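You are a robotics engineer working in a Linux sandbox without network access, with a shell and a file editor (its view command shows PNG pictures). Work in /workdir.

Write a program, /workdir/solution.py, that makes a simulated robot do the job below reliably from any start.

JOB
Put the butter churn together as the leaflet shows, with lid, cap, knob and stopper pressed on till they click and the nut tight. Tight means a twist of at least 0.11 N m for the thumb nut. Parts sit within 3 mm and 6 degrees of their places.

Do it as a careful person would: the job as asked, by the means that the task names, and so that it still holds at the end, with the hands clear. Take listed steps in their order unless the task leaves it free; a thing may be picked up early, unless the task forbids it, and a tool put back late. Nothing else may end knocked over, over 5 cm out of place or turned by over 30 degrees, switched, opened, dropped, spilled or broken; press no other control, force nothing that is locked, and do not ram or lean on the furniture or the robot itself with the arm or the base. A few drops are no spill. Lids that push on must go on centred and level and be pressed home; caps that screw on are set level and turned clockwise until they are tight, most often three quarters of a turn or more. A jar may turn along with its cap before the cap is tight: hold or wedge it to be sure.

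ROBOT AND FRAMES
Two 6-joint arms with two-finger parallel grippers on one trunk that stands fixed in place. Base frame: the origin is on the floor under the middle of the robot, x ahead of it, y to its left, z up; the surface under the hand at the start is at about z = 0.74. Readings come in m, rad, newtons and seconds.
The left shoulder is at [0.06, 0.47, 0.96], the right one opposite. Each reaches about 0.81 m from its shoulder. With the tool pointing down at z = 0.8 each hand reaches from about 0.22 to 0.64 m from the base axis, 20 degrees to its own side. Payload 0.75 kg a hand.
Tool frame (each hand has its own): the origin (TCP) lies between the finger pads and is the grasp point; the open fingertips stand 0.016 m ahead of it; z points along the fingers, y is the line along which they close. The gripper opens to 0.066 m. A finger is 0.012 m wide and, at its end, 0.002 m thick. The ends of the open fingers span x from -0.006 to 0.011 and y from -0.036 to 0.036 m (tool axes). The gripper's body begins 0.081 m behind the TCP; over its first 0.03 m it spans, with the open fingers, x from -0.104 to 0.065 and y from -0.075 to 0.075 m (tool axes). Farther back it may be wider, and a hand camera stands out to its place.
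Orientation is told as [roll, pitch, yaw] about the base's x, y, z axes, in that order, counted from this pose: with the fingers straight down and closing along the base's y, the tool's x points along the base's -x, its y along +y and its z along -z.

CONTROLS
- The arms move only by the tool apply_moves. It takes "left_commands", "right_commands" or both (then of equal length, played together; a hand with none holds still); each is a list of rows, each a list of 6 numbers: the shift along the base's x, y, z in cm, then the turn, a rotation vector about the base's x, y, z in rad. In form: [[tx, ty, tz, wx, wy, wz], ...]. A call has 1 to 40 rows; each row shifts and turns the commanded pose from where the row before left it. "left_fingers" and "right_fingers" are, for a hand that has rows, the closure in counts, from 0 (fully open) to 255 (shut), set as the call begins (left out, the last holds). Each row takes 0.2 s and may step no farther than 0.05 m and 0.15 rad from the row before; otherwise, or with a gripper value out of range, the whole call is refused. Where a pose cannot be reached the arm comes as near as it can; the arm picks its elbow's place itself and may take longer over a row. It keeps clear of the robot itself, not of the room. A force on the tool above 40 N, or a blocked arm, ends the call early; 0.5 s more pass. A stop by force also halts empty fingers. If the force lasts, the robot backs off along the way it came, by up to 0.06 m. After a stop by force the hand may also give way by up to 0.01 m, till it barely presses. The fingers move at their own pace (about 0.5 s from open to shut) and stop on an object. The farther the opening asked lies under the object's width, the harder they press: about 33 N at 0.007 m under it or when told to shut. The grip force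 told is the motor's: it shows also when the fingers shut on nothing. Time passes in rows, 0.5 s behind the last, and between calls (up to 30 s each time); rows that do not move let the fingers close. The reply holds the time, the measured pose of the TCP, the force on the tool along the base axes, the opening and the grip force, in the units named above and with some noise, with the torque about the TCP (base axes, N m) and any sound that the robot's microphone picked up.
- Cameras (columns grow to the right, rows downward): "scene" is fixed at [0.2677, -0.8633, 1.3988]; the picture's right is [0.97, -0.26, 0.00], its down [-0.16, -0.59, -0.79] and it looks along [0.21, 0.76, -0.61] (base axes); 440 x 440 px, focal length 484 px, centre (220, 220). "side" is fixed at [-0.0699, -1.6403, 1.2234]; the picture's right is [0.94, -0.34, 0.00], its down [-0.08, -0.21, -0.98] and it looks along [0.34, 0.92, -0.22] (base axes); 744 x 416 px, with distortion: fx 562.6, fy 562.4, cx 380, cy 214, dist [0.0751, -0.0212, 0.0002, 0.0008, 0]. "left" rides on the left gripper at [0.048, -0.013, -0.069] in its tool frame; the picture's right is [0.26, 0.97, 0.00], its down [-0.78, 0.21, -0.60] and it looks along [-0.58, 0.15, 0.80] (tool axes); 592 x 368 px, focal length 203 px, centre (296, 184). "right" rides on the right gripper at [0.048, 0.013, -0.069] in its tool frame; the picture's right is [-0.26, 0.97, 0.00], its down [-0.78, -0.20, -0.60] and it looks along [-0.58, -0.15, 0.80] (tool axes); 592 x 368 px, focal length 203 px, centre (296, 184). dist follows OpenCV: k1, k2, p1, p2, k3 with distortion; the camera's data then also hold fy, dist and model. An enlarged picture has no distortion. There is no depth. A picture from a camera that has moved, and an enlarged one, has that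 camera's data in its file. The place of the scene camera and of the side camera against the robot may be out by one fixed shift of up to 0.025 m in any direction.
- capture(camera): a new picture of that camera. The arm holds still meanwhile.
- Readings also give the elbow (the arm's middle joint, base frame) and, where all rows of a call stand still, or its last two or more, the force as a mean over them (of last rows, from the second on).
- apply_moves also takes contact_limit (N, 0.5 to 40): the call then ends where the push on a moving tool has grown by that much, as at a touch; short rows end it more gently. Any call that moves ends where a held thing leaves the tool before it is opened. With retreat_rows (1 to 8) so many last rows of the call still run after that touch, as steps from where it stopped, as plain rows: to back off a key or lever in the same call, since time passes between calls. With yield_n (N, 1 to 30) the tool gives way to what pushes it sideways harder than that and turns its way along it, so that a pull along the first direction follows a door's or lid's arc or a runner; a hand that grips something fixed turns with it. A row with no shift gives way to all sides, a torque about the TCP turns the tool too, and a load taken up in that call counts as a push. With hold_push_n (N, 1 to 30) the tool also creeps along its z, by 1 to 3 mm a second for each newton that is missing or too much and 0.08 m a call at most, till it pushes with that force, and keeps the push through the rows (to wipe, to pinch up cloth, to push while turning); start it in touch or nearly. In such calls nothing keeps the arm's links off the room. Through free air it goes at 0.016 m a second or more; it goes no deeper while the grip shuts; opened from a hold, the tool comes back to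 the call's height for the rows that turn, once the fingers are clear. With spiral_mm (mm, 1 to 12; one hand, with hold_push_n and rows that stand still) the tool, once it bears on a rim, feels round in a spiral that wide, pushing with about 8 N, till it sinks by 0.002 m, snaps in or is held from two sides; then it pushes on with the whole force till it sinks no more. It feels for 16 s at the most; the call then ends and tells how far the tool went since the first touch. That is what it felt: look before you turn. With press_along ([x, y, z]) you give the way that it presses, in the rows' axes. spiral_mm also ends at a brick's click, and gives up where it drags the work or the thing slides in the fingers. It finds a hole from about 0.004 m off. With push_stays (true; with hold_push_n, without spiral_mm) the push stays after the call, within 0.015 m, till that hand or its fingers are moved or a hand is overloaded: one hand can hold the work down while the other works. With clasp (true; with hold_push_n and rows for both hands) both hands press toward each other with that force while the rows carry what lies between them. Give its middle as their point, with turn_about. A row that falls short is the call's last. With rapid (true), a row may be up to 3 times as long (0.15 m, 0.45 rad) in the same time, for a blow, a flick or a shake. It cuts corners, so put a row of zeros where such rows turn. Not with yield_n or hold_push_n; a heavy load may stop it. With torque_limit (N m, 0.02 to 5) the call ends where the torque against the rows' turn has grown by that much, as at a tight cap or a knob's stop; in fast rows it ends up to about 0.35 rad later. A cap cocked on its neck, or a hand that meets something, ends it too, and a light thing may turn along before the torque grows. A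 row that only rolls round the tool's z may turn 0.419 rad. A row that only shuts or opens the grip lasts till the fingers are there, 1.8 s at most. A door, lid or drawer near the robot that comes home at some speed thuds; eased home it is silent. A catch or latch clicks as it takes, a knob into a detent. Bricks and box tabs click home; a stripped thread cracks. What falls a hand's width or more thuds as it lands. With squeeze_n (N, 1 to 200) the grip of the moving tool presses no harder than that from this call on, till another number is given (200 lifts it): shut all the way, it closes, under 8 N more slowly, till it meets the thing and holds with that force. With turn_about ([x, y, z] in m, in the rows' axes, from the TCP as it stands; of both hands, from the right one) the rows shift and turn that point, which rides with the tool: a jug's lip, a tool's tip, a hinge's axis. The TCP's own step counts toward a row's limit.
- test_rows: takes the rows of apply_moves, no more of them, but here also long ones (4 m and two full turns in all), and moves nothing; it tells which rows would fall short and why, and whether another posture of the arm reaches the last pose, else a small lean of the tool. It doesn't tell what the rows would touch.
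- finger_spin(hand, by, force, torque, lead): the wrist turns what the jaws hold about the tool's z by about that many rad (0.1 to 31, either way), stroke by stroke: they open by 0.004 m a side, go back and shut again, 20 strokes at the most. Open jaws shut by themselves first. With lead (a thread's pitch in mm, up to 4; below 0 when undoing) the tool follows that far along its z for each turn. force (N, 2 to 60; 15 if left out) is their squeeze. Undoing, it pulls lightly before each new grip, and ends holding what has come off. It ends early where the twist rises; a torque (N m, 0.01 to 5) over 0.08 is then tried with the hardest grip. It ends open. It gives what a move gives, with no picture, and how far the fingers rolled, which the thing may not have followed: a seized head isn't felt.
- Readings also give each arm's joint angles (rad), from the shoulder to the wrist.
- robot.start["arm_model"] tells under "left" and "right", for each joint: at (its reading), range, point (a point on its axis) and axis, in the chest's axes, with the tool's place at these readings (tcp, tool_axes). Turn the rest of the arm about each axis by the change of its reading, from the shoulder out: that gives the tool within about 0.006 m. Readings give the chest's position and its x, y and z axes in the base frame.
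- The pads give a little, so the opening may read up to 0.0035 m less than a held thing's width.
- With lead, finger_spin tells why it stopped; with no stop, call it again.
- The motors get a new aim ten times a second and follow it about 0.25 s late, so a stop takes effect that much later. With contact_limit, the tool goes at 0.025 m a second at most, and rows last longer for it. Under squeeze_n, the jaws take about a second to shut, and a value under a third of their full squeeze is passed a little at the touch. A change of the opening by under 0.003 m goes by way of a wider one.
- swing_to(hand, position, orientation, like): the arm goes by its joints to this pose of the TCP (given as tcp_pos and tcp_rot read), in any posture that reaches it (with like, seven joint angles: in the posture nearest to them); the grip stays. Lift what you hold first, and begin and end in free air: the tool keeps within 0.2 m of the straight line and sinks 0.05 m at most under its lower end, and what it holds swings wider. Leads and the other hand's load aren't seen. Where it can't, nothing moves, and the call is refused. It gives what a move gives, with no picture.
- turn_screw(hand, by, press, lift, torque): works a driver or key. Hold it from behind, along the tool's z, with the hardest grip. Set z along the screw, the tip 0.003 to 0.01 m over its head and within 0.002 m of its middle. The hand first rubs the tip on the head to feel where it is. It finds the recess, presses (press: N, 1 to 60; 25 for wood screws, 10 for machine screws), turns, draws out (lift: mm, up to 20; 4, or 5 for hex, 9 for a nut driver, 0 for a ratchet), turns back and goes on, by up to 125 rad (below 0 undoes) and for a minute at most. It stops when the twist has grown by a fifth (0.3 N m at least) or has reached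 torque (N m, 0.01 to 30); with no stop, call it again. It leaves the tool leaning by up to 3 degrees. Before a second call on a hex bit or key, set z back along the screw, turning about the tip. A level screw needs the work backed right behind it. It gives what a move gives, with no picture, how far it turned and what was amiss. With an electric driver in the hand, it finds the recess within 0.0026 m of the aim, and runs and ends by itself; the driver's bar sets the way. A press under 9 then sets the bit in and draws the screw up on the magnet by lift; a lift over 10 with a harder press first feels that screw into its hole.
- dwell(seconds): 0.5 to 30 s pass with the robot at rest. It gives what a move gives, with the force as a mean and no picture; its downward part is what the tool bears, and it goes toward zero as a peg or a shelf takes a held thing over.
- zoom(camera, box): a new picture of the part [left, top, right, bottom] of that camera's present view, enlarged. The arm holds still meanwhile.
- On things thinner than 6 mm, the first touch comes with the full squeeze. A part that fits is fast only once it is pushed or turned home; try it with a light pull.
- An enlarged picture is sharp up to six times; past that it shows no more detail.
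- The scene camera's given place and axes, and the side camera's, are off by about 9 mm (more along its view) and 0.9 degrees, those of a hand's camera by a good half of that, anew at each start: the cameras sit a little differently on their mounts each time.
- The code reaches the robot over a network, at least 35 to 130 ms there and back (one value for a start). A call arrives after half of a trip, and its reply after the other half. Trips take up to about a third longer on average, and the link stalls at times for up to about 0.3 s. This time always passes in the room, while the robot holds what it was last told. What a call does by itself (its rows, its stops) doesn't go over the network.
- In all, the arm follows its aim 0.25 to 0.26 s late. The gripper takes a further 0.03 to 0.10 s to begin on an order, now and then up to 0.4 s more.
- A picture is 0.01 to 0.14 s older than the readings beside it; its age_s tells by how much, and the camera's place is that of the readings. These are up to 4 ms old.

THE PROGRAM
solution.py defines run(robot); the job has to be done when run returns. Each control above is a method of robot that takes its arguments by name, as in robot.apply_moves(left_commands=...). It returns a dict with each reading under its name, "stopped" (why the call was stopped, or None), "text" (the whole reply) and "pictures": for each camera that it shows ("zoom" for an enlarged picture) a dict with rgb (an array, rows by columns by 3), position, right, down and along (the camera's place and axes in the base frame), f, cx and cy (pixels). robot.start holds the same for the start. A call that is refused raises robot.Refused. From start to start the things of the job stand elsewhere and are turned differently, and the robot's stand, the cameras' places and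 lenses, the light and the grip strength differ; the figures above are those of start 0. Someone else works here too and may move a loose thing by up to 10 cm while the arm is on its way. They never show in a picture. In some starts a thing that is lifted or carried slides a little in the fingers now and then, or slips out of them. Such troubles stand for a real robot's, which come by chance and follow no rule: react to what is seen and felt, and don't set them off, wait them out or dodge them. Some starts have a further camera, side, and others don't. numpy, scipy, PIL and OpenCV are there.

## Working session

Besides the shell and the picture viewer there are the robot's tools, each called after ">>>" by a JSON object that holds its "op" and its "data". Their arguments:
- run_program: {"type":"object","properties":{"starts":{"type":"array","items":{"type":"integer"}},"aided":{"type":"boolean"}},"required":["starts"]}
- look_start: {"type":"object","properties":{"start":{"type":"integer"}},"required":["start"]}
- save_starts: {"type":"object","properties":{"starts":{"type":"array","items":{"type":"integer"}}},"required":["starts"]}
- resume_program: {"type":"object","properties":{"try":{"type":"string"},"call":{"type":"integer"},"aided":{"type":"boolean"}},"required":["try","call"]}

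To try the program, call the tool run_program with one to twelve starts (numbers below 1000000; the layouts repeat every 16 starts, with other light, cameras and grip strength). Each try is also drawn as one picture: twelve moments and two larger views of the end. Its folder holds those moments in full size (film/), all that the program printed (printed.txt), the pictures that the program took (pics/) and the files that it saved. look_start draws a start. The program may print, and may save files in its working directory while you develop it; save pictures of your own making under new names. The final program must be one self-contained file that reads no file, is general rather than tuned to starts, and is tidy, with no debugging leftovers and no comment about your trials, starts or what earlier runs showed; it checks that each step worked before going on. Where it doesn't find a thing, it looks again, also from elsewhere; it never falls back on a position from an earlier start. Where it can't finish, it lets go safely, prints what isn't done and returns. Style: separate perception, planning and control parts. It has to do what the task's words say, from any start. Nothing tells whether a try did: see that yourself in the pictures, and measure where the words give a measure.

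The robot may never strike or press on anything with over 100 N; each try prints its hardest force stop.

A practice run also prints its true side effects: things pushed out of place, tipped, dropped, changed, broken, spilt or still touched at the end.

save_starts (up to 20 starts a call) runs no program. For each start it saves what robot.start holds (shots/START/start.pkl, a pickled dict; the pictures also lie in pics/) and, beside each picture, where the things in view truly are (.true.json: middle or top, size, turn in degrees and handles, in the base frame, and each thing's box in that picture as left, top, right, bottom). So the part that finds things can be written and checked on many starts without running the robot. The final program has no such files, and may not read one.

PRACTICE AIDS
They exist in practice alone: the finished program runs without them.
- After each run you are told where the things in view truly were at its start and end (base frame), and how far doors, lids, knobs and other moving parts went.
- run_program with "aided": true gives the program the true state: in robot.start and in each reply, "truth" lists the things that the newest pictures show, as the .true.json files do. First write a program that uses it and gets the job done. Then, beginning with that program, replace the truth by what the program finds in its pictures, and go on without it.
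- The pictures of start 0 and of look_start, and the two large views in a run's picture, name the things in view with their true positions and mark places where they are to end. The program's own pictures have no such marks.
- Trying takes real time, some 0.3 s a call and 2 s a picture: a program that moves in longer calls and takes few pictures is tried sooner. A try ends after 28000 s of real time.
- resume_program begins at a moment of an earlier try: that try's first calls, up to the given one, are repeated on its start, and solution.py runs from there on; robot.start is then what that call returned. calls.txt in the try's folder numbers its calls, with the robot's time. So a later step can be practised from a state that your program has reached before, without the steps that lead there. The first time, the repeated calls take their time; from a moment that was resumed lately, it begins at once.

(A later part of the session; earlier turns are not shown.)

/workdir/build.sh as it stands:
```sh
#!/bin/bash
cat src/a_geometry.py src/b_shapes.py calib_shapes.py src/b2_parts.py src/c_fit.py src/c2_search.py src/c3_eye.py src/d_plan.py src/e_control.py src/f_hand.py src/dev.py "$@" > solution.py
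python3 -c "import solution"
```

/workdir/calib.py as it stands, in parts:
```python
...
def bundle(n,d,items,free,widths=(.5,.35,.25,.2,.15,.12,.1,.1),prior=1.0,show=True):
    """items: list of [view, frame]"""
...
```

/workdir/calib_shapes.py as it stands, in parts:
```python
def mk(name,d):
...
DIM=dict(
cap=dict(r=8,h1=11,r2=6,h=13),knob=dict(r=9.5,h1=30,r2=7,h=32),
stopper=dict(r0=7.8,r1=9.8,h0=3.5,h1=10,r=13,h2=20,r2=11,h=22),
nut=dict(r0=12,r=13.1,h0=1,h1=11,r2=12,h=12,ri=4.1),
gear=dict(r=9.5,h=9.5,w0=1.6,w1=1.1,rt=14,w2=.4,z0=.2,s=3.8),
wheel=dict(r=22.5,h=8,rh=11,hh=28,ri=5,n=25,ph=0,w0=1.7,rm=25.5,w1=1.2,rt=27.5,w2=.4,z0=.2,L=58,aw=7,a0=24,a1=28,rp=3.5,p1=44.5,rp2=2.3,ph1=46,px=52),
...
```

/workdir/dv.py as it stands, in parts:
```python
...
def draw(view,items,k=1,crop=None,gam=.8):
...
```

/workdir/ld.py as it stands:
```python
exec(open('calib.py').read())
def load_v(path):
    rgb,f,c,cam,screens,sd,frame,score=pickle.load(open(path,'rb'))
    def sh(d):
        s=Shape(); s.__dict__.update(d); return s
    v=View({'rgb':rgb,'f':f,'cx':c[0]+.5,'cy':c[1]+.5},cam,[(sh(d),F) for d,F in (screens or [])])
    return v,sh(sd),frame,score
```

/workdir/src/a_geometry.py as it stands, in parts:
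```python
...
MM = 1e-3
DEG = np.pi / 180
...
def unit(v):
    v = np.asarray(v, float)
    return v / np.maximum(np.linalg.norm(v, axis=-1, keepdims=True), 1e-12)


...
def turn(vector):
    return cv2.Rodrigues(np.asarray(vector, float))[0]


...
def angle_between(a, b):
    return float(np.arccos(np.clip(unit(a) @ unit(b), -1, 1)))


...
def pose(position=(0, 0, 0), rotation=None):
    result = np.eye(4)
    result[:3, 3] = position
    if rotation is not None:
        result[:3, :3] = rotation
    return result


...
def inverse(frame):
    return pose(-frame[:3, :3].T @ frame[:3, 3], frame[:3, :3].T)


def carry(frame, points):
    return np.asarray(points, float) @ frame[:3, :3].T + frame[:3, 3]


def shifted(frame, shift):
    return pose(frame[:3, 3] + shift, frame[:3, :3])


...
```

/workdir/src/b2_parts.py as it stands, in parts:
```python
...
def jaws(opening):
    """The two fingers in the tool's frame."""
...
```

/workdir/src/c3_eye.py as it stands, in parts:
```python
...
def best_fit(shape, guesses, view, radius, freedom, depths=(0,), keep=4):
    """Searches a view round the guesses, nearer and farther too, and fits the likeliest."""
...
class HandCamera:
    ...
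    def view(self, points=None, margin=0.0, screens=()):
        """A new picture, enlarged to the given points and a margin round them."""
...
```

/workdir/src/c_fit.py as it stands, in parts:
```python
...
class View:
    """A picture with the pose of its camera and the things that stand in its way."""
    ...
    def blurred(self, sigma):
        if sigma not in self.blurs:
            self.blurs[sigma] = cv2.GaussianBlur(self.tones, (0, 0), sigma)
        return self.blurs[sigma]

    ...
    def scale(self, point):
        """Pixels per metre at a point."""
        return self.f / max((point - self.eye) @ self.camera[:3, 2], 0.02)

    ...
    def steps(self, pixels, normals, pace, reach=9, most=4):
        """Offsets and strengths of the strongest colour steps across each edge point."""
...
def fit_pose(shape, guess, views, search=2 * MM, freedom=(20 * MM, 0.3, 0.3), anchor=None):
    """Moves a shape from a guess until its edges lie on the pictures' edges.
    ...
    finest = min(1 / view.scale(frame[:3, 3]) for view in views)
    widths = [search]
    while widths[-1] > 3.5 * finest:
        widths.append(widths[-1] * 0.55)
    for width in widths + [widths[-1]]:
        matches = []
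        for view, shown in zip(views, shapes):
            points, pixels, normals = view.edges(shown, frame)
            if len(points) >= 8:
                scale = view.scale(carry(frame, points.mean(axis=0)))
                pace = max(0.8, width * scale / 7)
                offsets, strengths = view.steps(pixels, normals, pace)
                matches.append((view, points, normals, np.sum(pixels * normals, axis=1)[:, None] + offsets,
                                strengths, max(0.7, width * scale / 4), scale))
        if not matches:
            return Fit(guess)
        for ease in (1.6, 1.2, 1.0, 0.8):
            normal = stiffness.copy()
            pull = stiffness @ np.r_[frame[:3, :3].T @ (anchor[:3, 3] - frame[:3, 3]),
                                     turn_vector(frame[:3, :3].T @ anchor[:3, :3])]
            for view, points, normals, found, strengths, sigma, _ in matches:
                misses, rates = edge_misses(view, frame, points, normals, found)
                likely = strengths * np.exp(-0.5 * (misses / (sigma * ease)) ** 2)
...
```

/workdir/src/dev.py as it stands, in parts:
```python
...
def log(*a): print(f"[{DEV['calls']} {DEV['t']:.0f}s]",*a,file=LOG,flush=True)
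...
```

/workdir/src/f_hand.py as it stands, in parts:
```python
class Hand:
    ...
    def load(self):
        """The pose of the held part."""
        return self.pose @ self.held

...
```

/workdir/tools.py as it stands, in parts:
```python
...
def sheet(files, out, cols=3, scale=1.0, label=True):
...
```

```bash
cd /workdir && python3 - <<'E'
import json,glob,pickle
for s in range(16):
    st=pickle.load(open(f'shots/{s}/start.pkl','rb'))
    print(s,[(k,p['rgb'].shape[:2],round(p['f'],1),round(p['cx']),round(p['cy']),p.get('dist')) for k,p in st['pictures'].items()])
E
cat runs/017_start5/pics/030_zoom.json; cat runs/017_start5/printed.txt | tail -5
```

```text
0 [('scene', (440, 440), 483.9, 220, 220, None), ('right', (368, 592), 203.4, 296, 184, None), ('left', (368, 592), 203.4, 296, 184, None), ('side', (416, 744), 562.6, 380, 214, array([ 0.0751, -0.0212,  0.0002,  0.0008,  0.    ]))]
1 [('scene', (440, 440), 586.9, 220, 220, None), ('right', (368, 592), 203.4, 296, 184, None), ('left', (368, 592), 203.4, 296, 184, None), ('side', (416, 744), 559.1, 380, 214, array([ 0.0751, -0.0212,  0.0002,  0.0008,  0.    ]))]
2 [('scene', (440, 440), 578.6, 220, 220, None), ('right', (368, 592), 203.4, 296, 184, None), ('left', (368, 592), 203.4, 296, 184, None), ('side', (416, 744), 526.0, 380, 214, array([ 0.0751, -0.0212,  0.0002,  0.0008,  0.    ]))]
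3 [('scene', (440, 440), 452.0, 220, 220, None), ('right', (368, 592), 203.4, 296, 184, None), ('left', (368, 592), 203.4, 296, 184, None), ('side', (416, 744), 493.8, 380, 214, array([ 0.0751, -0.0212,  0.0002,  0.0008,  0.    ]))]
4 [('scene', (440, 440), 415.4, 220, 220, None), ('right', (368, 592), 203.4, 296, 184, None), ('left', (368, 592), 203.4, 296, 184, None), ('side', (416, 744), 562.6, 380, 214, array([ 0.0751, -0.0212,  0.0002,  0.0008,  0.    ]))]
5 [('scene', (440, 440), 397.3, 220, 220, None), ('right', (368, 592), 203.4, 296, 184, None), ('left', (368, 592), 203.4, 296, 184, None), ('side', (416, 744), 510.9, 380, 214, array([ 0.0751, -0.0212,  0.0002,  0.0008,  0.    ]))]
6 [('scene', (440, 440), 512.6, 220, 220, None), ('right', (368, 592), 203.4, 296, 184, None), ('left', (368, 592), 203.4, 296, 184, None), ('side', (416, 744), 462.7, 380, 214, array([ 0.0751, -0.0212,  0.0002,  0.0008,  0.    ]))]
7 [('scene', (440, 440), 604.4, 220, 220, None), ('right', (368, 592), 203.4, 296, 184, None), ('left', (368, 592), 203.4, 296, 184, None), ('side', (416, 744), 562.6, 380, 214, array([ 0.0751, -0.0212,  0.0002,  0.0008,  0.    ]))]
8 [('scene', (440, 440), 472.4, 220, 220, None), ('right', (368, 592), 203.4, 296, 184, None), ('left', (368, 592), 203.4, 296, 184, None), ('side', (416, 744), 562.6, 380, 214, array([ 0.0751, -0.0212,  0.0002,  0.0008,  0.    ]))]
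9 [('scene', (440, 440), 561.1, 220, 220, None), ('right', (368, 592), 203.4, 296, 184, None), ('left', (368, 592), 203.4, 296, 184, None), ('side', (416, 744), 539.5, 380, 214, array([ 0.0751, -0.0212,  0.0002,  0.0008,  0.    ]))]
10 [('scene', (440, 440), 535.4, 220, 220, None), ('right', (368, 592), 203.4, 296, 184, None), ('left', (368, 592), 203.4, 296, 184, None), ('side', (416, 744), 562.6, 380, 214, array([ 0.0751, -0.0212,  0.0002,  0.0008,  0.    ]))]
11 [('scene', (440, 440), 382.1, 220, 220, None), ('right', (368, 592), 203.4, 296, 184, None), ('left', (368, 592), 203.4, 296, 184, None), ('side', (416, 744), 508.0, 380, 214, array([ 0.0751, -0.0212,  0.0002,  0.0008,  0.    ]))]
12 [('scene', (440, 440), 566.1, 220, 220, None), ('right', (368, 592), 203.4, 296, 184, None), ('left', (368, 592), 203.4, 296, 184, None), ('side', (416, 744), 547.1, 380, 214, array([ 0.0751, -0.0212,  0.0002,  0.0008,  0.    ]))]
13 [('scene', (440, 440), 540.1, 220, 220, None), ('right', (368, 592), 203.4, 296, 184, None), ('left', (368, 592), 203.4, 296, 184, None), ('side', (416, 744), 450.7, 380, 214, array([ 0.0751, -0.0212,  0.0002,  0.0008,  0.    ]))]
14 [('scene', (440, 440), 456.6, 220, 220, None), ('right', (368, 592), 203.4, 296, 184, None), ('left', (368, 592), 203.4, 296, 184, None), ('side', (416, 744), 532.0, 380, 214, array([ 0.0751, -0.0212,  0.0002,  0.0008,  0.    ]))]
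15 [('scene', (440, 440), 420.0, 220, 220, None), ('right', (368, 592), 203.4, 296, 184, None), ('left', (368, 592), 203.4, 296, 184, None), ('side', (416, 744), 562.6, 380, 214, array([ 0.0751, -0.0212,  0.0002,  0.0008,  0.    ]))]
{"position": [0.3187, -0.0661, 0.9292], "right": [-0.6502, 0.7596, -0.0115], "down": [0.5965, 0.52, 0.6114], "along": [0.4705, 0.3907, -0.7912], "f": 311.9, "cx": 453.9, "cy": 203.9, "age_s": 0.092}  File "solution.py", line 1231, in pick
    frame = self.sight(part, 0.005)
  File "solution.py", line 1212, in sight
    raise Setback(f"the {part.name} is not where it was")
<run_path>.Setback: the jar is not where it was
```

```bash
cd /workdir && cat > tmp/cj.py <<'E'
exec(open('/workdir/ld.py').read())
ps=[f'runs/017_start5/v00{k}.pkl' for k in range(1,7)]+[f'runs/017_start0/v{k:03d}.pkl' for k in (1,2,3,4,5,6,8,9,10)]
V=[load_v(p) for p in ps]
best=[]
for r,h in ((55.5,130),(55,128),(55,126),(54.5,128),(55,124),(54,130),(54,127)):
    d=dict(DIM['jar']); d.update(r=r,h=h,ri=r-3.5)
    S=mk('jar',d); sc=[];zs=[]
    for v,s,F,_ in V:
        f=max((fit_pose(S,shifted(F,unit(F[:3,3]-v.eye)*dz*MM),[v],2.5*MM) for dz in (-3,0,3)),key=lambda f:f.score)
        sc.append(f.score); zs.append(f.frame[2,3]*1e3)
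    print(r,h,np.round(sc,2),round(np.mean(sc),3),np.round(zs))
E
python3 tmp/cj.py
```

```text
55.5 130 [0.62 0.27 0.51 0.58 0.44 0.48 0.8  0.77 0.5  0.71 0.59 0.68 0.69 0.63 0.48] 0.583 [739. 732. 734. 734. 736. 736. 739. 741. 738. 747. 739. 742. 751. 758. 742.]
55 128 [0.63 0.48 0.58 0.58 0.6  0.47 0.77 0.69 0.63 0.56 0.34 0.68 0.61 0.68 0.7 ] 0.601 [740. 734. 741. 735. 735. 737. 744. 742. 740. 743. 737. 743. 749. 761. 741.]
55 126 [0.63 0.5  0.52 0.56 0.48 0.46 0.68 0.5  0.36 0.66 0.64 0.66 0.65 0.65 0.66] 0.574 [743. 737. 736. 734. 732. 736. 742. 744. 735. 744. 742. 742. 750. 760. 743.]
54.5 128 [0.64 0.62 0.56 0.59 0.56 0.49 0.78 0.66 0.58 0.64 0.33 0.67 0.47 0.68 0.66] 0.596 [741. 735. 735. 734. 737. 737. 746. 742. 740. 744. 747. 743. 748. 762. 742.]
55 124 [0.6  0.52 0.52 0.44 0.49 0.43 0.66 0.35 0.49 0.65 0.38 0.64 0.62 0.58 0.32] 0.512 [743. 735. 735. 731. 736. 743. 743. 736. 742. 743. 736. 743. 751. 759. 735.]
54 130 [0.55 0.21 0.57 0.58 0.58 0.55 0.8  0.31 0.64 0.23 0.64 0.67 0.63 0.69 0.63] 0.551 [734. 728. 742. 734. 735. 738. 743. 734. 743. 743. 744. 741. 749. 760. 740.]
54 127 [0.62 0.36 0.56 0.55 0.61 0.52 0.72 0.34 0.58 0.66 0.64 0.66 0.62 0.39 0.16] 0.532 [743. 729. 736. 734. 734. 736. 742. 734. 740. 742. 742. 742. 750. 755. 760.]
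```

```bash
cd /workdir && cat > tmp/cj.py <<'E'
exec(open('/workdir/ld.py').read())
ps=[f'runs/017_start5/v00{k}.pkl' for k in (1,2,4)]+[f'runs/017_start0/v{k:03d}.pkl' for k in (1,2,10)]
ims=[]
for p in ps:
    v,s,F,_=load_v(p)
    t=v.blurred(0.8); g=np.sqrt(np.mean(cv2.Sobel(t,cv2.CV_32F,1,0)**2+cv2.Sobel(t,cv2.CV_32F,0,1)**2,axis=2))
    g=np.clip(g/0.18,0,1)**.8; g=(255-255*g).astype(np.uint8); v.rgb=np.dstack([g]*3)
    im=draw(v,[(s,F)],k=1.4,gam=1)
    ims.append(im)
sheet(ims,'tmp/a.png',2)
E
python3 tmp/cj.py
```

```text
(no output)
```

View /workdir/tmp/a.png

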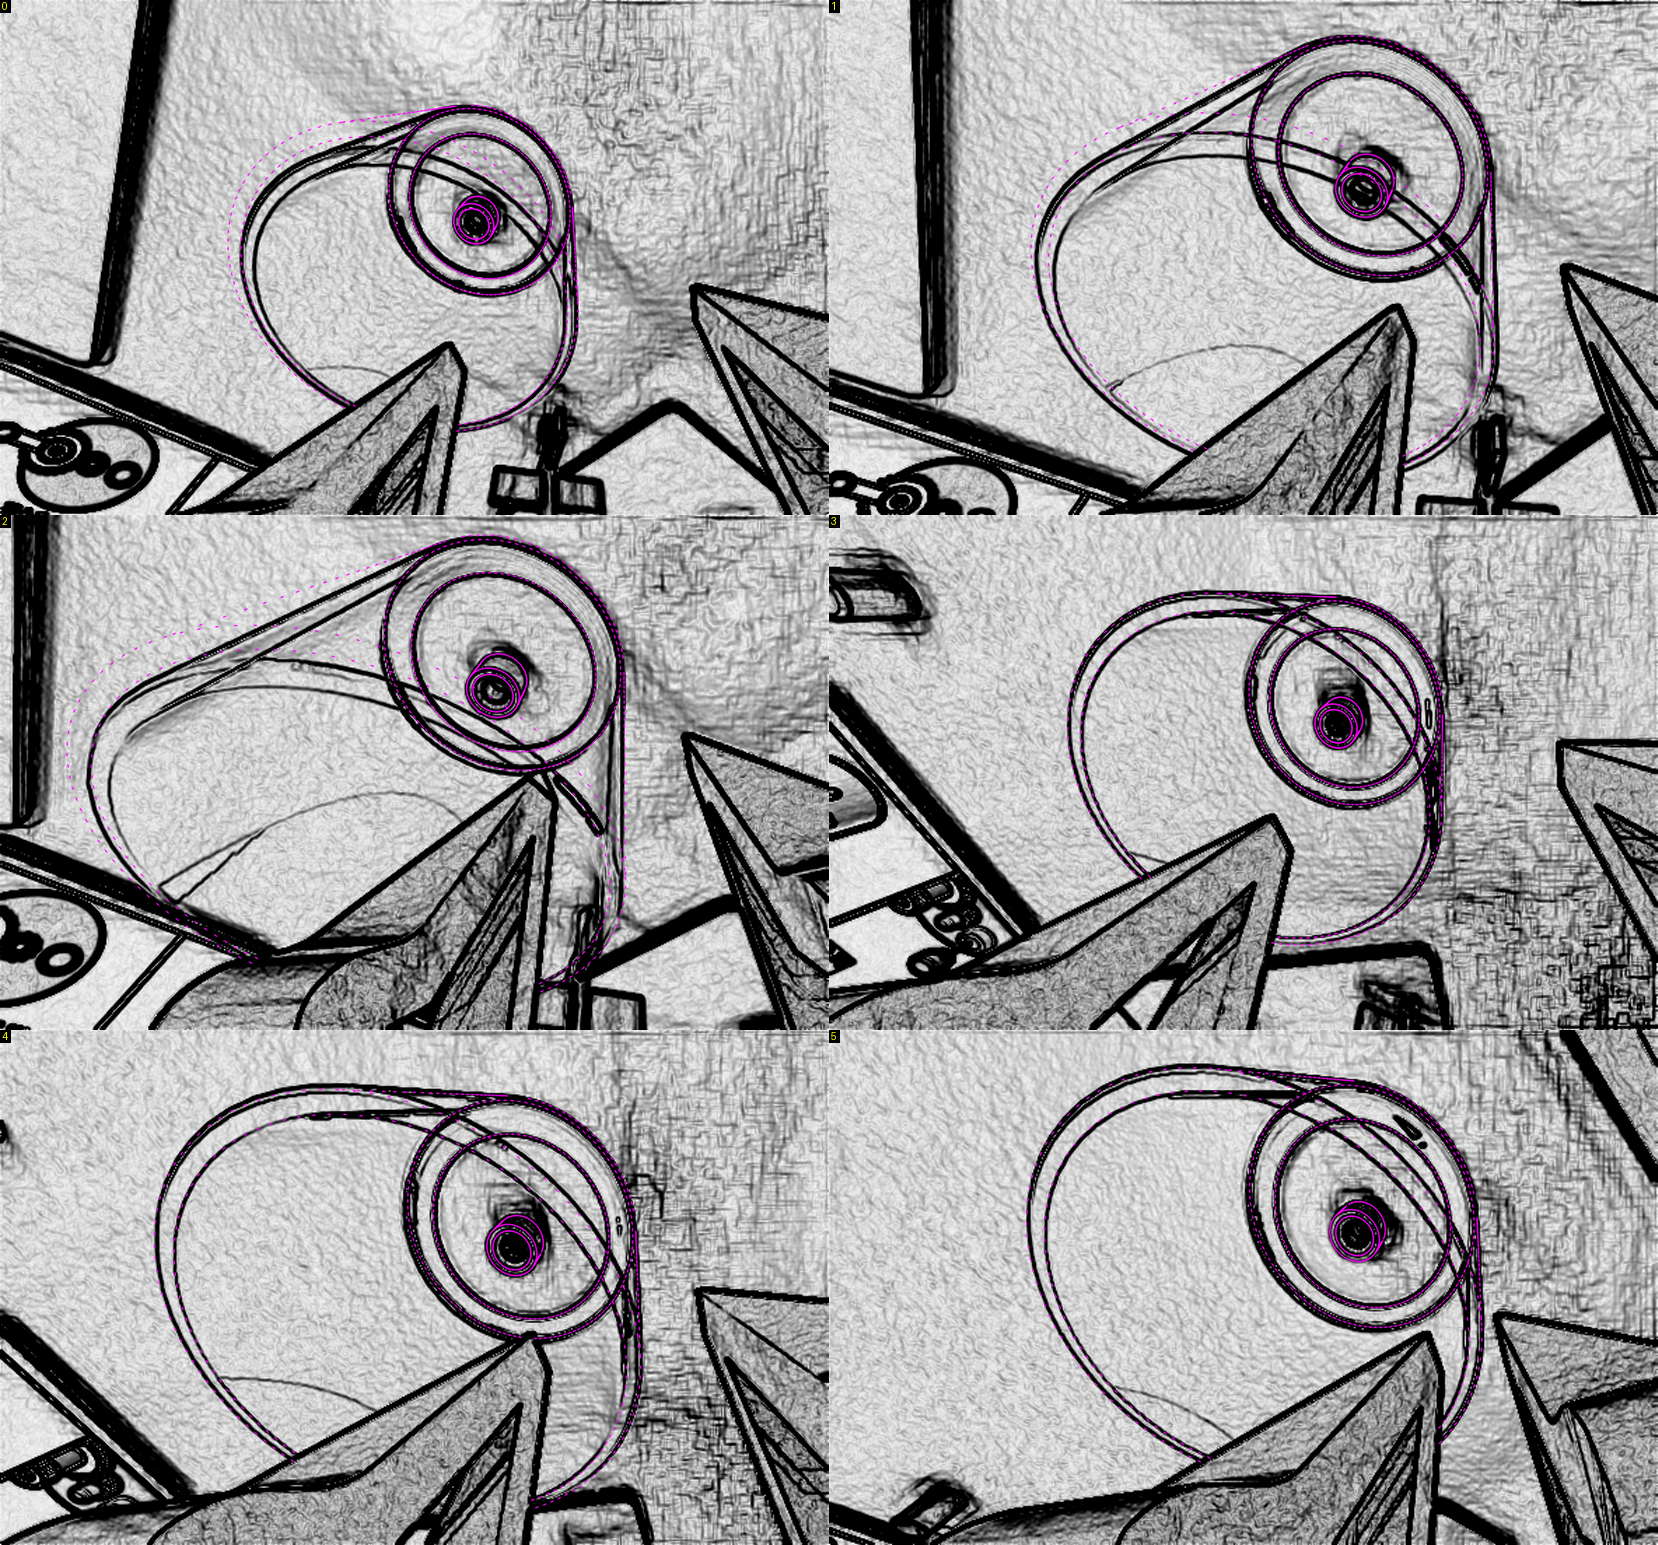

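```bash
cd /workdir && head -30 runs/017_start0/calls.txt | cut -c1-220; tail -3 runs/017_start0/calls.txt | cut -c1-200; tail -3 runs/017_start0/log.txt; sed -n 1,40p runs/017_start0/log.txt | cut -c1-160
```

```text
1 5.4 s apply_moves
2 9.1 s apply_moves
3 10.8 s apply_moves
4 10.8 s capture
5 10.9 s zoom
6 12.5 s apply_moves
7 12.5 s capture
8 12.6 s zoom
9 14.1 s apply_moves
10 14.2 s capture
11 14.2 s zoom
12 16.4 s apply_moves
13 16.6 s capture
14 16.6 s zoom
15 18.2 s apply_moves
16 18.2 s capture
17 18.3 s zoom
18 19.9 s apply_moves
19 19.9 s capture
20 19.9 s zoom
21 27.7 s apply_moves
22 27.8 s zoom
23 29.3 s apply_moves
24 29.4 s zoom
25 32.2 s apply_moves
26 32.3 s zoom
27 34.5 s apply_moves
28 34.6 s zoom
29 36.8 s apply_moves
30 36.9 s zoom
322 586.0 s zoom
323 588.0 s apply_moves
324 592.1 s apply_moves
[313 570s]    truth paddle [0.424, 0.212, 0.847] 142.0 tilt 0 [0.773, 0.922]
[315 573s]   load 0.64 1.00 [  2.9  -0.9 139.2] tilt 0.7 yaw -0.0 0.0087 v93
[320 584s]   load 0.57 1.00 [  3.1  -0.8 139.9] tilt 0.6 yaw -0.2 0.0087 v95
[11 14s] calib left 0.82 [ 4.67 -3.05 -3.72] [-0.45  0.36 -0.61]
[20 20s] calib right 0.88 [5.17 1.04 0.69] [ 0.11 -0.05 -0.09]
[22 28s] sight jar 0.80 0.80 [429.3 -16.3 738.8] tilt 3.1 yaw 174.7 v1
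[24 29s] sight jar 0.75 0.79 [437.6 -21.8 741.1] tilt 0.1 yaw 176.0 v2
[26 32s] sight jar 0.65 0.79 [436.9 -22.2 741.4] tilt 0.6 yaw 173.1 v3
[26 32s]   miss [ 3.32 -0.77 -0.65] 2.6
[28 34s] sight jar 0.70 0.77 [438.1 -21.5 742.5] tilt 0.4 yaw 175.5 v4
[28 34s]   miss [-2.11 -1.1   3.47] 2.5
[30 37s] sight jar 0.75 0.78 [437.7 -22.  742.3] tilt 0.4 yaw 177.7 v5
[30 37s]   miss [-2.52 -2.54 -1.19] 2.1
[32 39s] sight jar 0.72 0.79 [437.  -22.2 741.8] tilt 0.1 yaw 176.1 v6
[32 39s]   miss [2.34 0.12 0.62] 1.7
[34 42s] sight jar 0.28 0.81 [437.  -21.5 741. ] tilt 0.7 yaw -165.8 v7
[34 42s]   miss [-16.64  -3.99  -2.2 ] 18.1
[37 47s]   gripped 0.003 32.6 [  3.5 -54.5 124.2] tilt 0.2 yaw 105.0
[39 49s]   load 0.63 0.84 [  4.8 -53.4 124.3] tilt 0.7 yaw 108.1 0.003 v8
[39 49s]    truth jar [0.434, -0.029, 0.815] 175.0 tilt 2 [0.748, 0.882]
[41 54s]   load 0.74 0.77 [  5.2 -52.3 121.5] tilt 0.5 yaw 112.7 0.003 v9
[43 58s]   lower 20.0 [-1.5  1.1 14. ] [-0.5  3.5 21.4]
[47 63s] sight jar 0.79 0.79 [287.2  -2.3 741.9] tilt 0.3 yaw 131.0 v10
[47 63s]    truth jar [0.288, -0.002, 0.805] 118.0 tilt 0 [0.74, 0.87]
[48 70s] ===== gear right
[51 76s] sight gear 0.74 1.00 [ 576.9 -280.1  746.7] tilt 0.4 yaw -114.4 v11
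[54 78s] sight gear 0.74 1.00 [ 577.  -279.7  747.4] tilt 0.4 yaw -114.5 v12
[56 80s] sight gear 0.76 1.00 [ 576.9 -279.8  747.5] tilt 0.1 yaw -114.5 v13
[56 80s]   miss [-0.72  0.86 -4.97] 0.2
[58 82s] sight gear 0.75 1.00 [ 577.  -279.8  747.2] tilt 0.1 yaw -114.5 v14
[58 82s]   miss [-1.28  0.95 -1.97] 0.3
[60 85s] sight gear 0.75 1.00 [ 577.  -279.7  747.7] tilt 0.1 yaw -114.5 v15
[60 85s]   miss [ 0.28 -0.07  0.27] 0.1
[62 88s]   gripped 0.0249 33.5 [ 2.7  0.1 18.2] tilt 0.1 yaw -59.9
[65 90s]   load 0.77 1.00 [ 2.4 -0.2 17.2] tilt 0.7 yaw -60.0 0.0249 v16
[65 90s]    truth gear [0.578, -0.279, 0.779] -115.0 tilt 1 [0.774, 0.784]
[67 96s]   load 0.85 1.00 [ 2.4 -0.3 17.1] tilt 0.8 yaw -60.0 0.0249 v17
[72 106s]   load 0.84 1.00 [ 2.5 -0.2 17.2] tilt 1.0 yaw -60.1 0.0249 v19
[78 120s]   load 0.75 1.00 [ 2.5 -0.2 17.3] tilt 0.7 yaw -60.1 0.0249 v21
[80 124s]   lower 20.0 [ 2.3  0.6 13.4] [ 0.9 -0.8 21.2]
[83 129s]    truth gear [0.576, -0.278, 0.753] -105.0 tilt 0 [0.748, 0.757]
[84 134s] ===== cap right
[87 139s] sight cap 0.86 1.00 [ 462.7 -371.4  748.4] tilt 0.5 yaw 150.2 v22
```

```bash
cd /workdir && python3 - <<'E'
import re
p='src/c_fit.py'; s=open(p).read()
old=s[s.index("            if len(points) >= 8:\n                scale = view.scale(carry"):s.index("        if not matches:")]
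new='''            scales = view.scale(carry(frame, points))
            near = scales > 1.45 * scales.min(initial=np.inf)
            for group in (near, ~near):
                if group.sum() >= 8:
                    scale = scales[group].mean()
                    offsets, strengths = view.steps(pixels[group], normals[group], max(0.8, width * scale / 7))
                    found = np.sum(pixels[group] * normals[group], axis=1)[:, None] + offsets
                    matches.append((view, points[group], normals[group], found, strengths,
                                    max(0.7, width * scale / 4), scale))
'''
s=s.replace(old,new)
s=s.replace('''        return self.f / max((point - self.eye) @ self.camera[:3, 2], 0.02)''','''        return self.f / np.maximum((point - self.eye) @ self.camera[:3, 2], 0.02)''')
open(p,'w').write(s)
E
cat > tmp/cj.py <<'E'
exec(open('/workdir/ld.py').read())
ps=[f'runs/017_start5/v00{k}.pkl' for k in range(1,7)]+[f'runs/017_start0/v{k:03d}.pkl' for k in (1,2,3,4,5,6,7,8,9,10)]
V=[load_v(p) for p in ps]
S=mk('jar',DIM['jar']); items=[]
for v,s,F,_ in V:
    t0=time.time()
    best=fit_pose(S,F,[v],3*MM,(20*MM,.3,1e-4)); first=best.score
    for it in range(3):
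        c=best
        for a in np.arange(6)*np.pi/3+it:
            f=fit_pose(S,c.frame@pose((0,0,0),turn(np.array([np.cos(a),np.sin(a),0])*2*DEG)),[v],3*MM,(20*MM,.3,1e-4))
            if f.score>best.score+.01: best=f
        if best is c: break
    print(round(first,2),round(best.score,2),best.frame[:3,3]*1e3,angle_between(best.frame[:3,2],Z)/DEG,round(time.time()-t0,1))
    items.append([v,best.frame])
d=bundle('jar',DIM['jar'],items,['r','ri','ro','rr','zr','rs','hs','rf','rh','hf','zf'])
E
python3 tmp/cj.py
```

```text
0.59 0.75 [403.37 -64.69 736.04] 0.7693788593650419 0.1
0.61 0.71 [398.31 -68.23 735.08] 2.472424329933386 0.3
0.56 0.64 [400.57 -65.89 736.21] 1.7909876497424435 0.2
0.58 0.68 [397.22 -65.7  734.7 ] 2.743386955285974 0.2
0.57 0.67 [399.28 -65.77 735.43] 2.04919940966372 0.2
0.45 0.65 [399.42 -65.76 735.13] 1.7572834730727966 0.2
0.81 0.81 [429.39 -16.09 738.1 ] 3.235642567608631 0.1
0.77 0.77 [437.8  -21.53 740.47] 0.2101227424639973 0.1
0.71 0.71 [437.25 -21.83 740.68] 0.23000906046712422 0.1
0.73 0.73 [438.57 -21.03 741.43] 0.8837220226658042 0.1
0.71 0.71 [438.01 -21.6  741.36] 0.41360465743431074 0.1
0.71 0.71 [437.18 -21.83 741.  ] 0.12059548335037151 0.1
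0.71 0.71 [436.81 -21.62 740.85] 0.2584014262974451 0.1
0.7 0.7 [431.07 -30.46 750.47] 2.3031468809880176 0.1
0.67 0.69 [287.    -1.4  758.79] 1.0098642792122 0.2
0.79 0.79 [287.53  -2.28 740.97] 0.10917470310094027 0.1
jar [0.81 0.77 0.71 0.74 0.73 0.74 0.83 0.81 0.76 0.78 0.77 0.77 0.76 0.73 0.68 0.83] 
   r=58.44±0.10, ri=54.36±0.09, ro=57.01±0.09, rr=44.42±0.07, zr=-6.86±0.20, rs=11.69±0.02, hs=17.67±0.17, rf=8.74±0.02, rh=5.50±0.02, hf=14.35±0.18, zf=0.78±0.22
```

```bash
cd /workdir && cat >> calib_shapes.py <<'E'
DIM['jar'].update(ri=51.6,ro=54.1,rr=42.2,zr=0,rs=11.1,hs=23.3,rf=8.3,rh=5.2,hf=20.1,zf=7.3)
E
cat > tmp/cj.py <<'E'
exec(open('/workdir/ld.py').read())
exec(open('/workdir/src/b2_parts.py').read()); exec(open('/workdir/src/c3_eye.py').read())
import re
logs=open('runs/017_start0/log.txt').read()
ims=[]
for n,free in (('paddle',['r','h1','s','h2','rp','h3','b0','b1','b2','b3','bw','r0','h0']),('lid',['ru','h0','h','rb','hb','rbi','rf','hf','rfi','fx','rs','hs','px','rp','hp','rt','ht']),('wheel',['h','rh','hh','ri','L','aw','a0','a1','rp','ph1','px']),('stopper',['r0','r1','h0','h1','h2','r2'])):
    items=[]; S=mk(n,DIM[n])
    for k in re.findall(rf'sight {n} .* v(\d+)',logs):
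        v,s,F,_=load_v(f'runs/017_start0/v{int(k):03d}.pkl'); items.append([v,F])
    for ht in ('0.0','1.0'):
        rgb,f,c,cam,load,hp,w=pickle.load(open(f'runs/017_start0/side_{n}_{ht}.pkl','rb'))
        v=View({'rgb':rgb,'f':f,'cx':c[0]+.5,'cy':c[1]+.5},cam,[(jaws(w),hp)])
        fit=best_fit(S,[load],v,.02,(20*MM,.1,.1),np.array([-12,-6,0,6,12])*MM)
        v.screens=[(jaws(w),fit.frame@inverse(load)@hp)]
        items+= [[v,fit.frame]]*1
    d=bundle(n,DIM[n],items,free,prior=.5)
    print('   was',{k:DIM[n][k] for k in free})
    for v,F in items[-2:]: ims.append(draw(v,[(mk(n,d),F)],k=1.35))
sheet(ims,'tmp/a.png',2)
E
python3 tmp/cj.py
```

```text
paddle [0.63 0.58 0.58 0.58 0.61 0.49] 
   r=5.01±0.02, h1=129.76±0.08, s=3.21±0.02, h2=139.30±0.07, rp=2.61±0.02, h3=145.40±0.09, b0=23.70±0.08, b1=50.75±0.10, b2=57.94±0.10, b3=84.68±0.09, bw=2.74±0.01, r0=3.75±0.14, h0=2.25±0.28
   was {'r': 5, 'h1': 129.5, 's': 3.2, 'h2': 139, 'rp': 2.5, 'h3': 146, 'b0': 23.5, 'b1': 50, 'b2': 56.5, 'b3': 83, 'bw': 2.75, 'r0': 3.5, 'h0': 2}
lid [0.69 0.66 0.64 0.64 0.64 0.57 0.21] 
   ru=49.86±0.06, h0=8.28±0.06, h=14.25±0.05, rb=11.56±0.02, hb=15.33±0.06, rbi=5.29±0.02, rf=13.89±0.02, hf=25.89±0.06, rfi=10.04±0.02, fx=-33.95±0.04, rs=11.03±0.02, hs=16.23±0.06, px=38.03±0.02, rp=5.00±0.01, hp=47.38±0.06, rt=3.95±0.02, ht=57.67±0.06
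   was {'ru': 50, 'h0': 8.5, 'h': 15, 'rb': 11.5, 'hb': 15.4, 'rbi': 5.35, 'rf': 14, 'hf': 25.8, 'rfi': 10.5, 'fx': -34, 'rs': 11.2, 'hs': 16.7, 'px': 38.1, 'rp': 4.9, 'hp': 47.7, 'rt': 4, 'ht': 57.5}
wheel [0.74 0.71 0.68 0.68 0.69 0.69 0.69 0.37 0.51] 
   h=9.59±0.04, rh=11.06±0.01, hh=30.21±0.05, ri=5.36±0.01, L=58.11±0.06, aw=6.97±0.01, a0=25.65±0.05, a1=29.58±0.04, rp=3.36±0.01, ph1=46.06±0.04, px=50.73±0.05
   was {'h': 9.4, 'rh': 11, 'hh': 30, 'ri': 5.35, 'L': 58.2, 'aw': 7, 'a0': 24, 'a1': 28.7, 'rp': 2.9, 'ph1': 45.5, 'px': 51}
stopper [0.64 0.64 0.64 0.64 0.66 0.7  0.74] 
   r0=8.00±0.03, r1=9.78±0.02, h0=4.01±0.14, h1=9.96±0.02, h2=19.90±0.02, r2=10.98±0.01
   was {'r0': 7.8, 'r1': 9.8, 'h0': 3.5, 'h1': 10, 'h2': 19.8, 'r2': 11}
```

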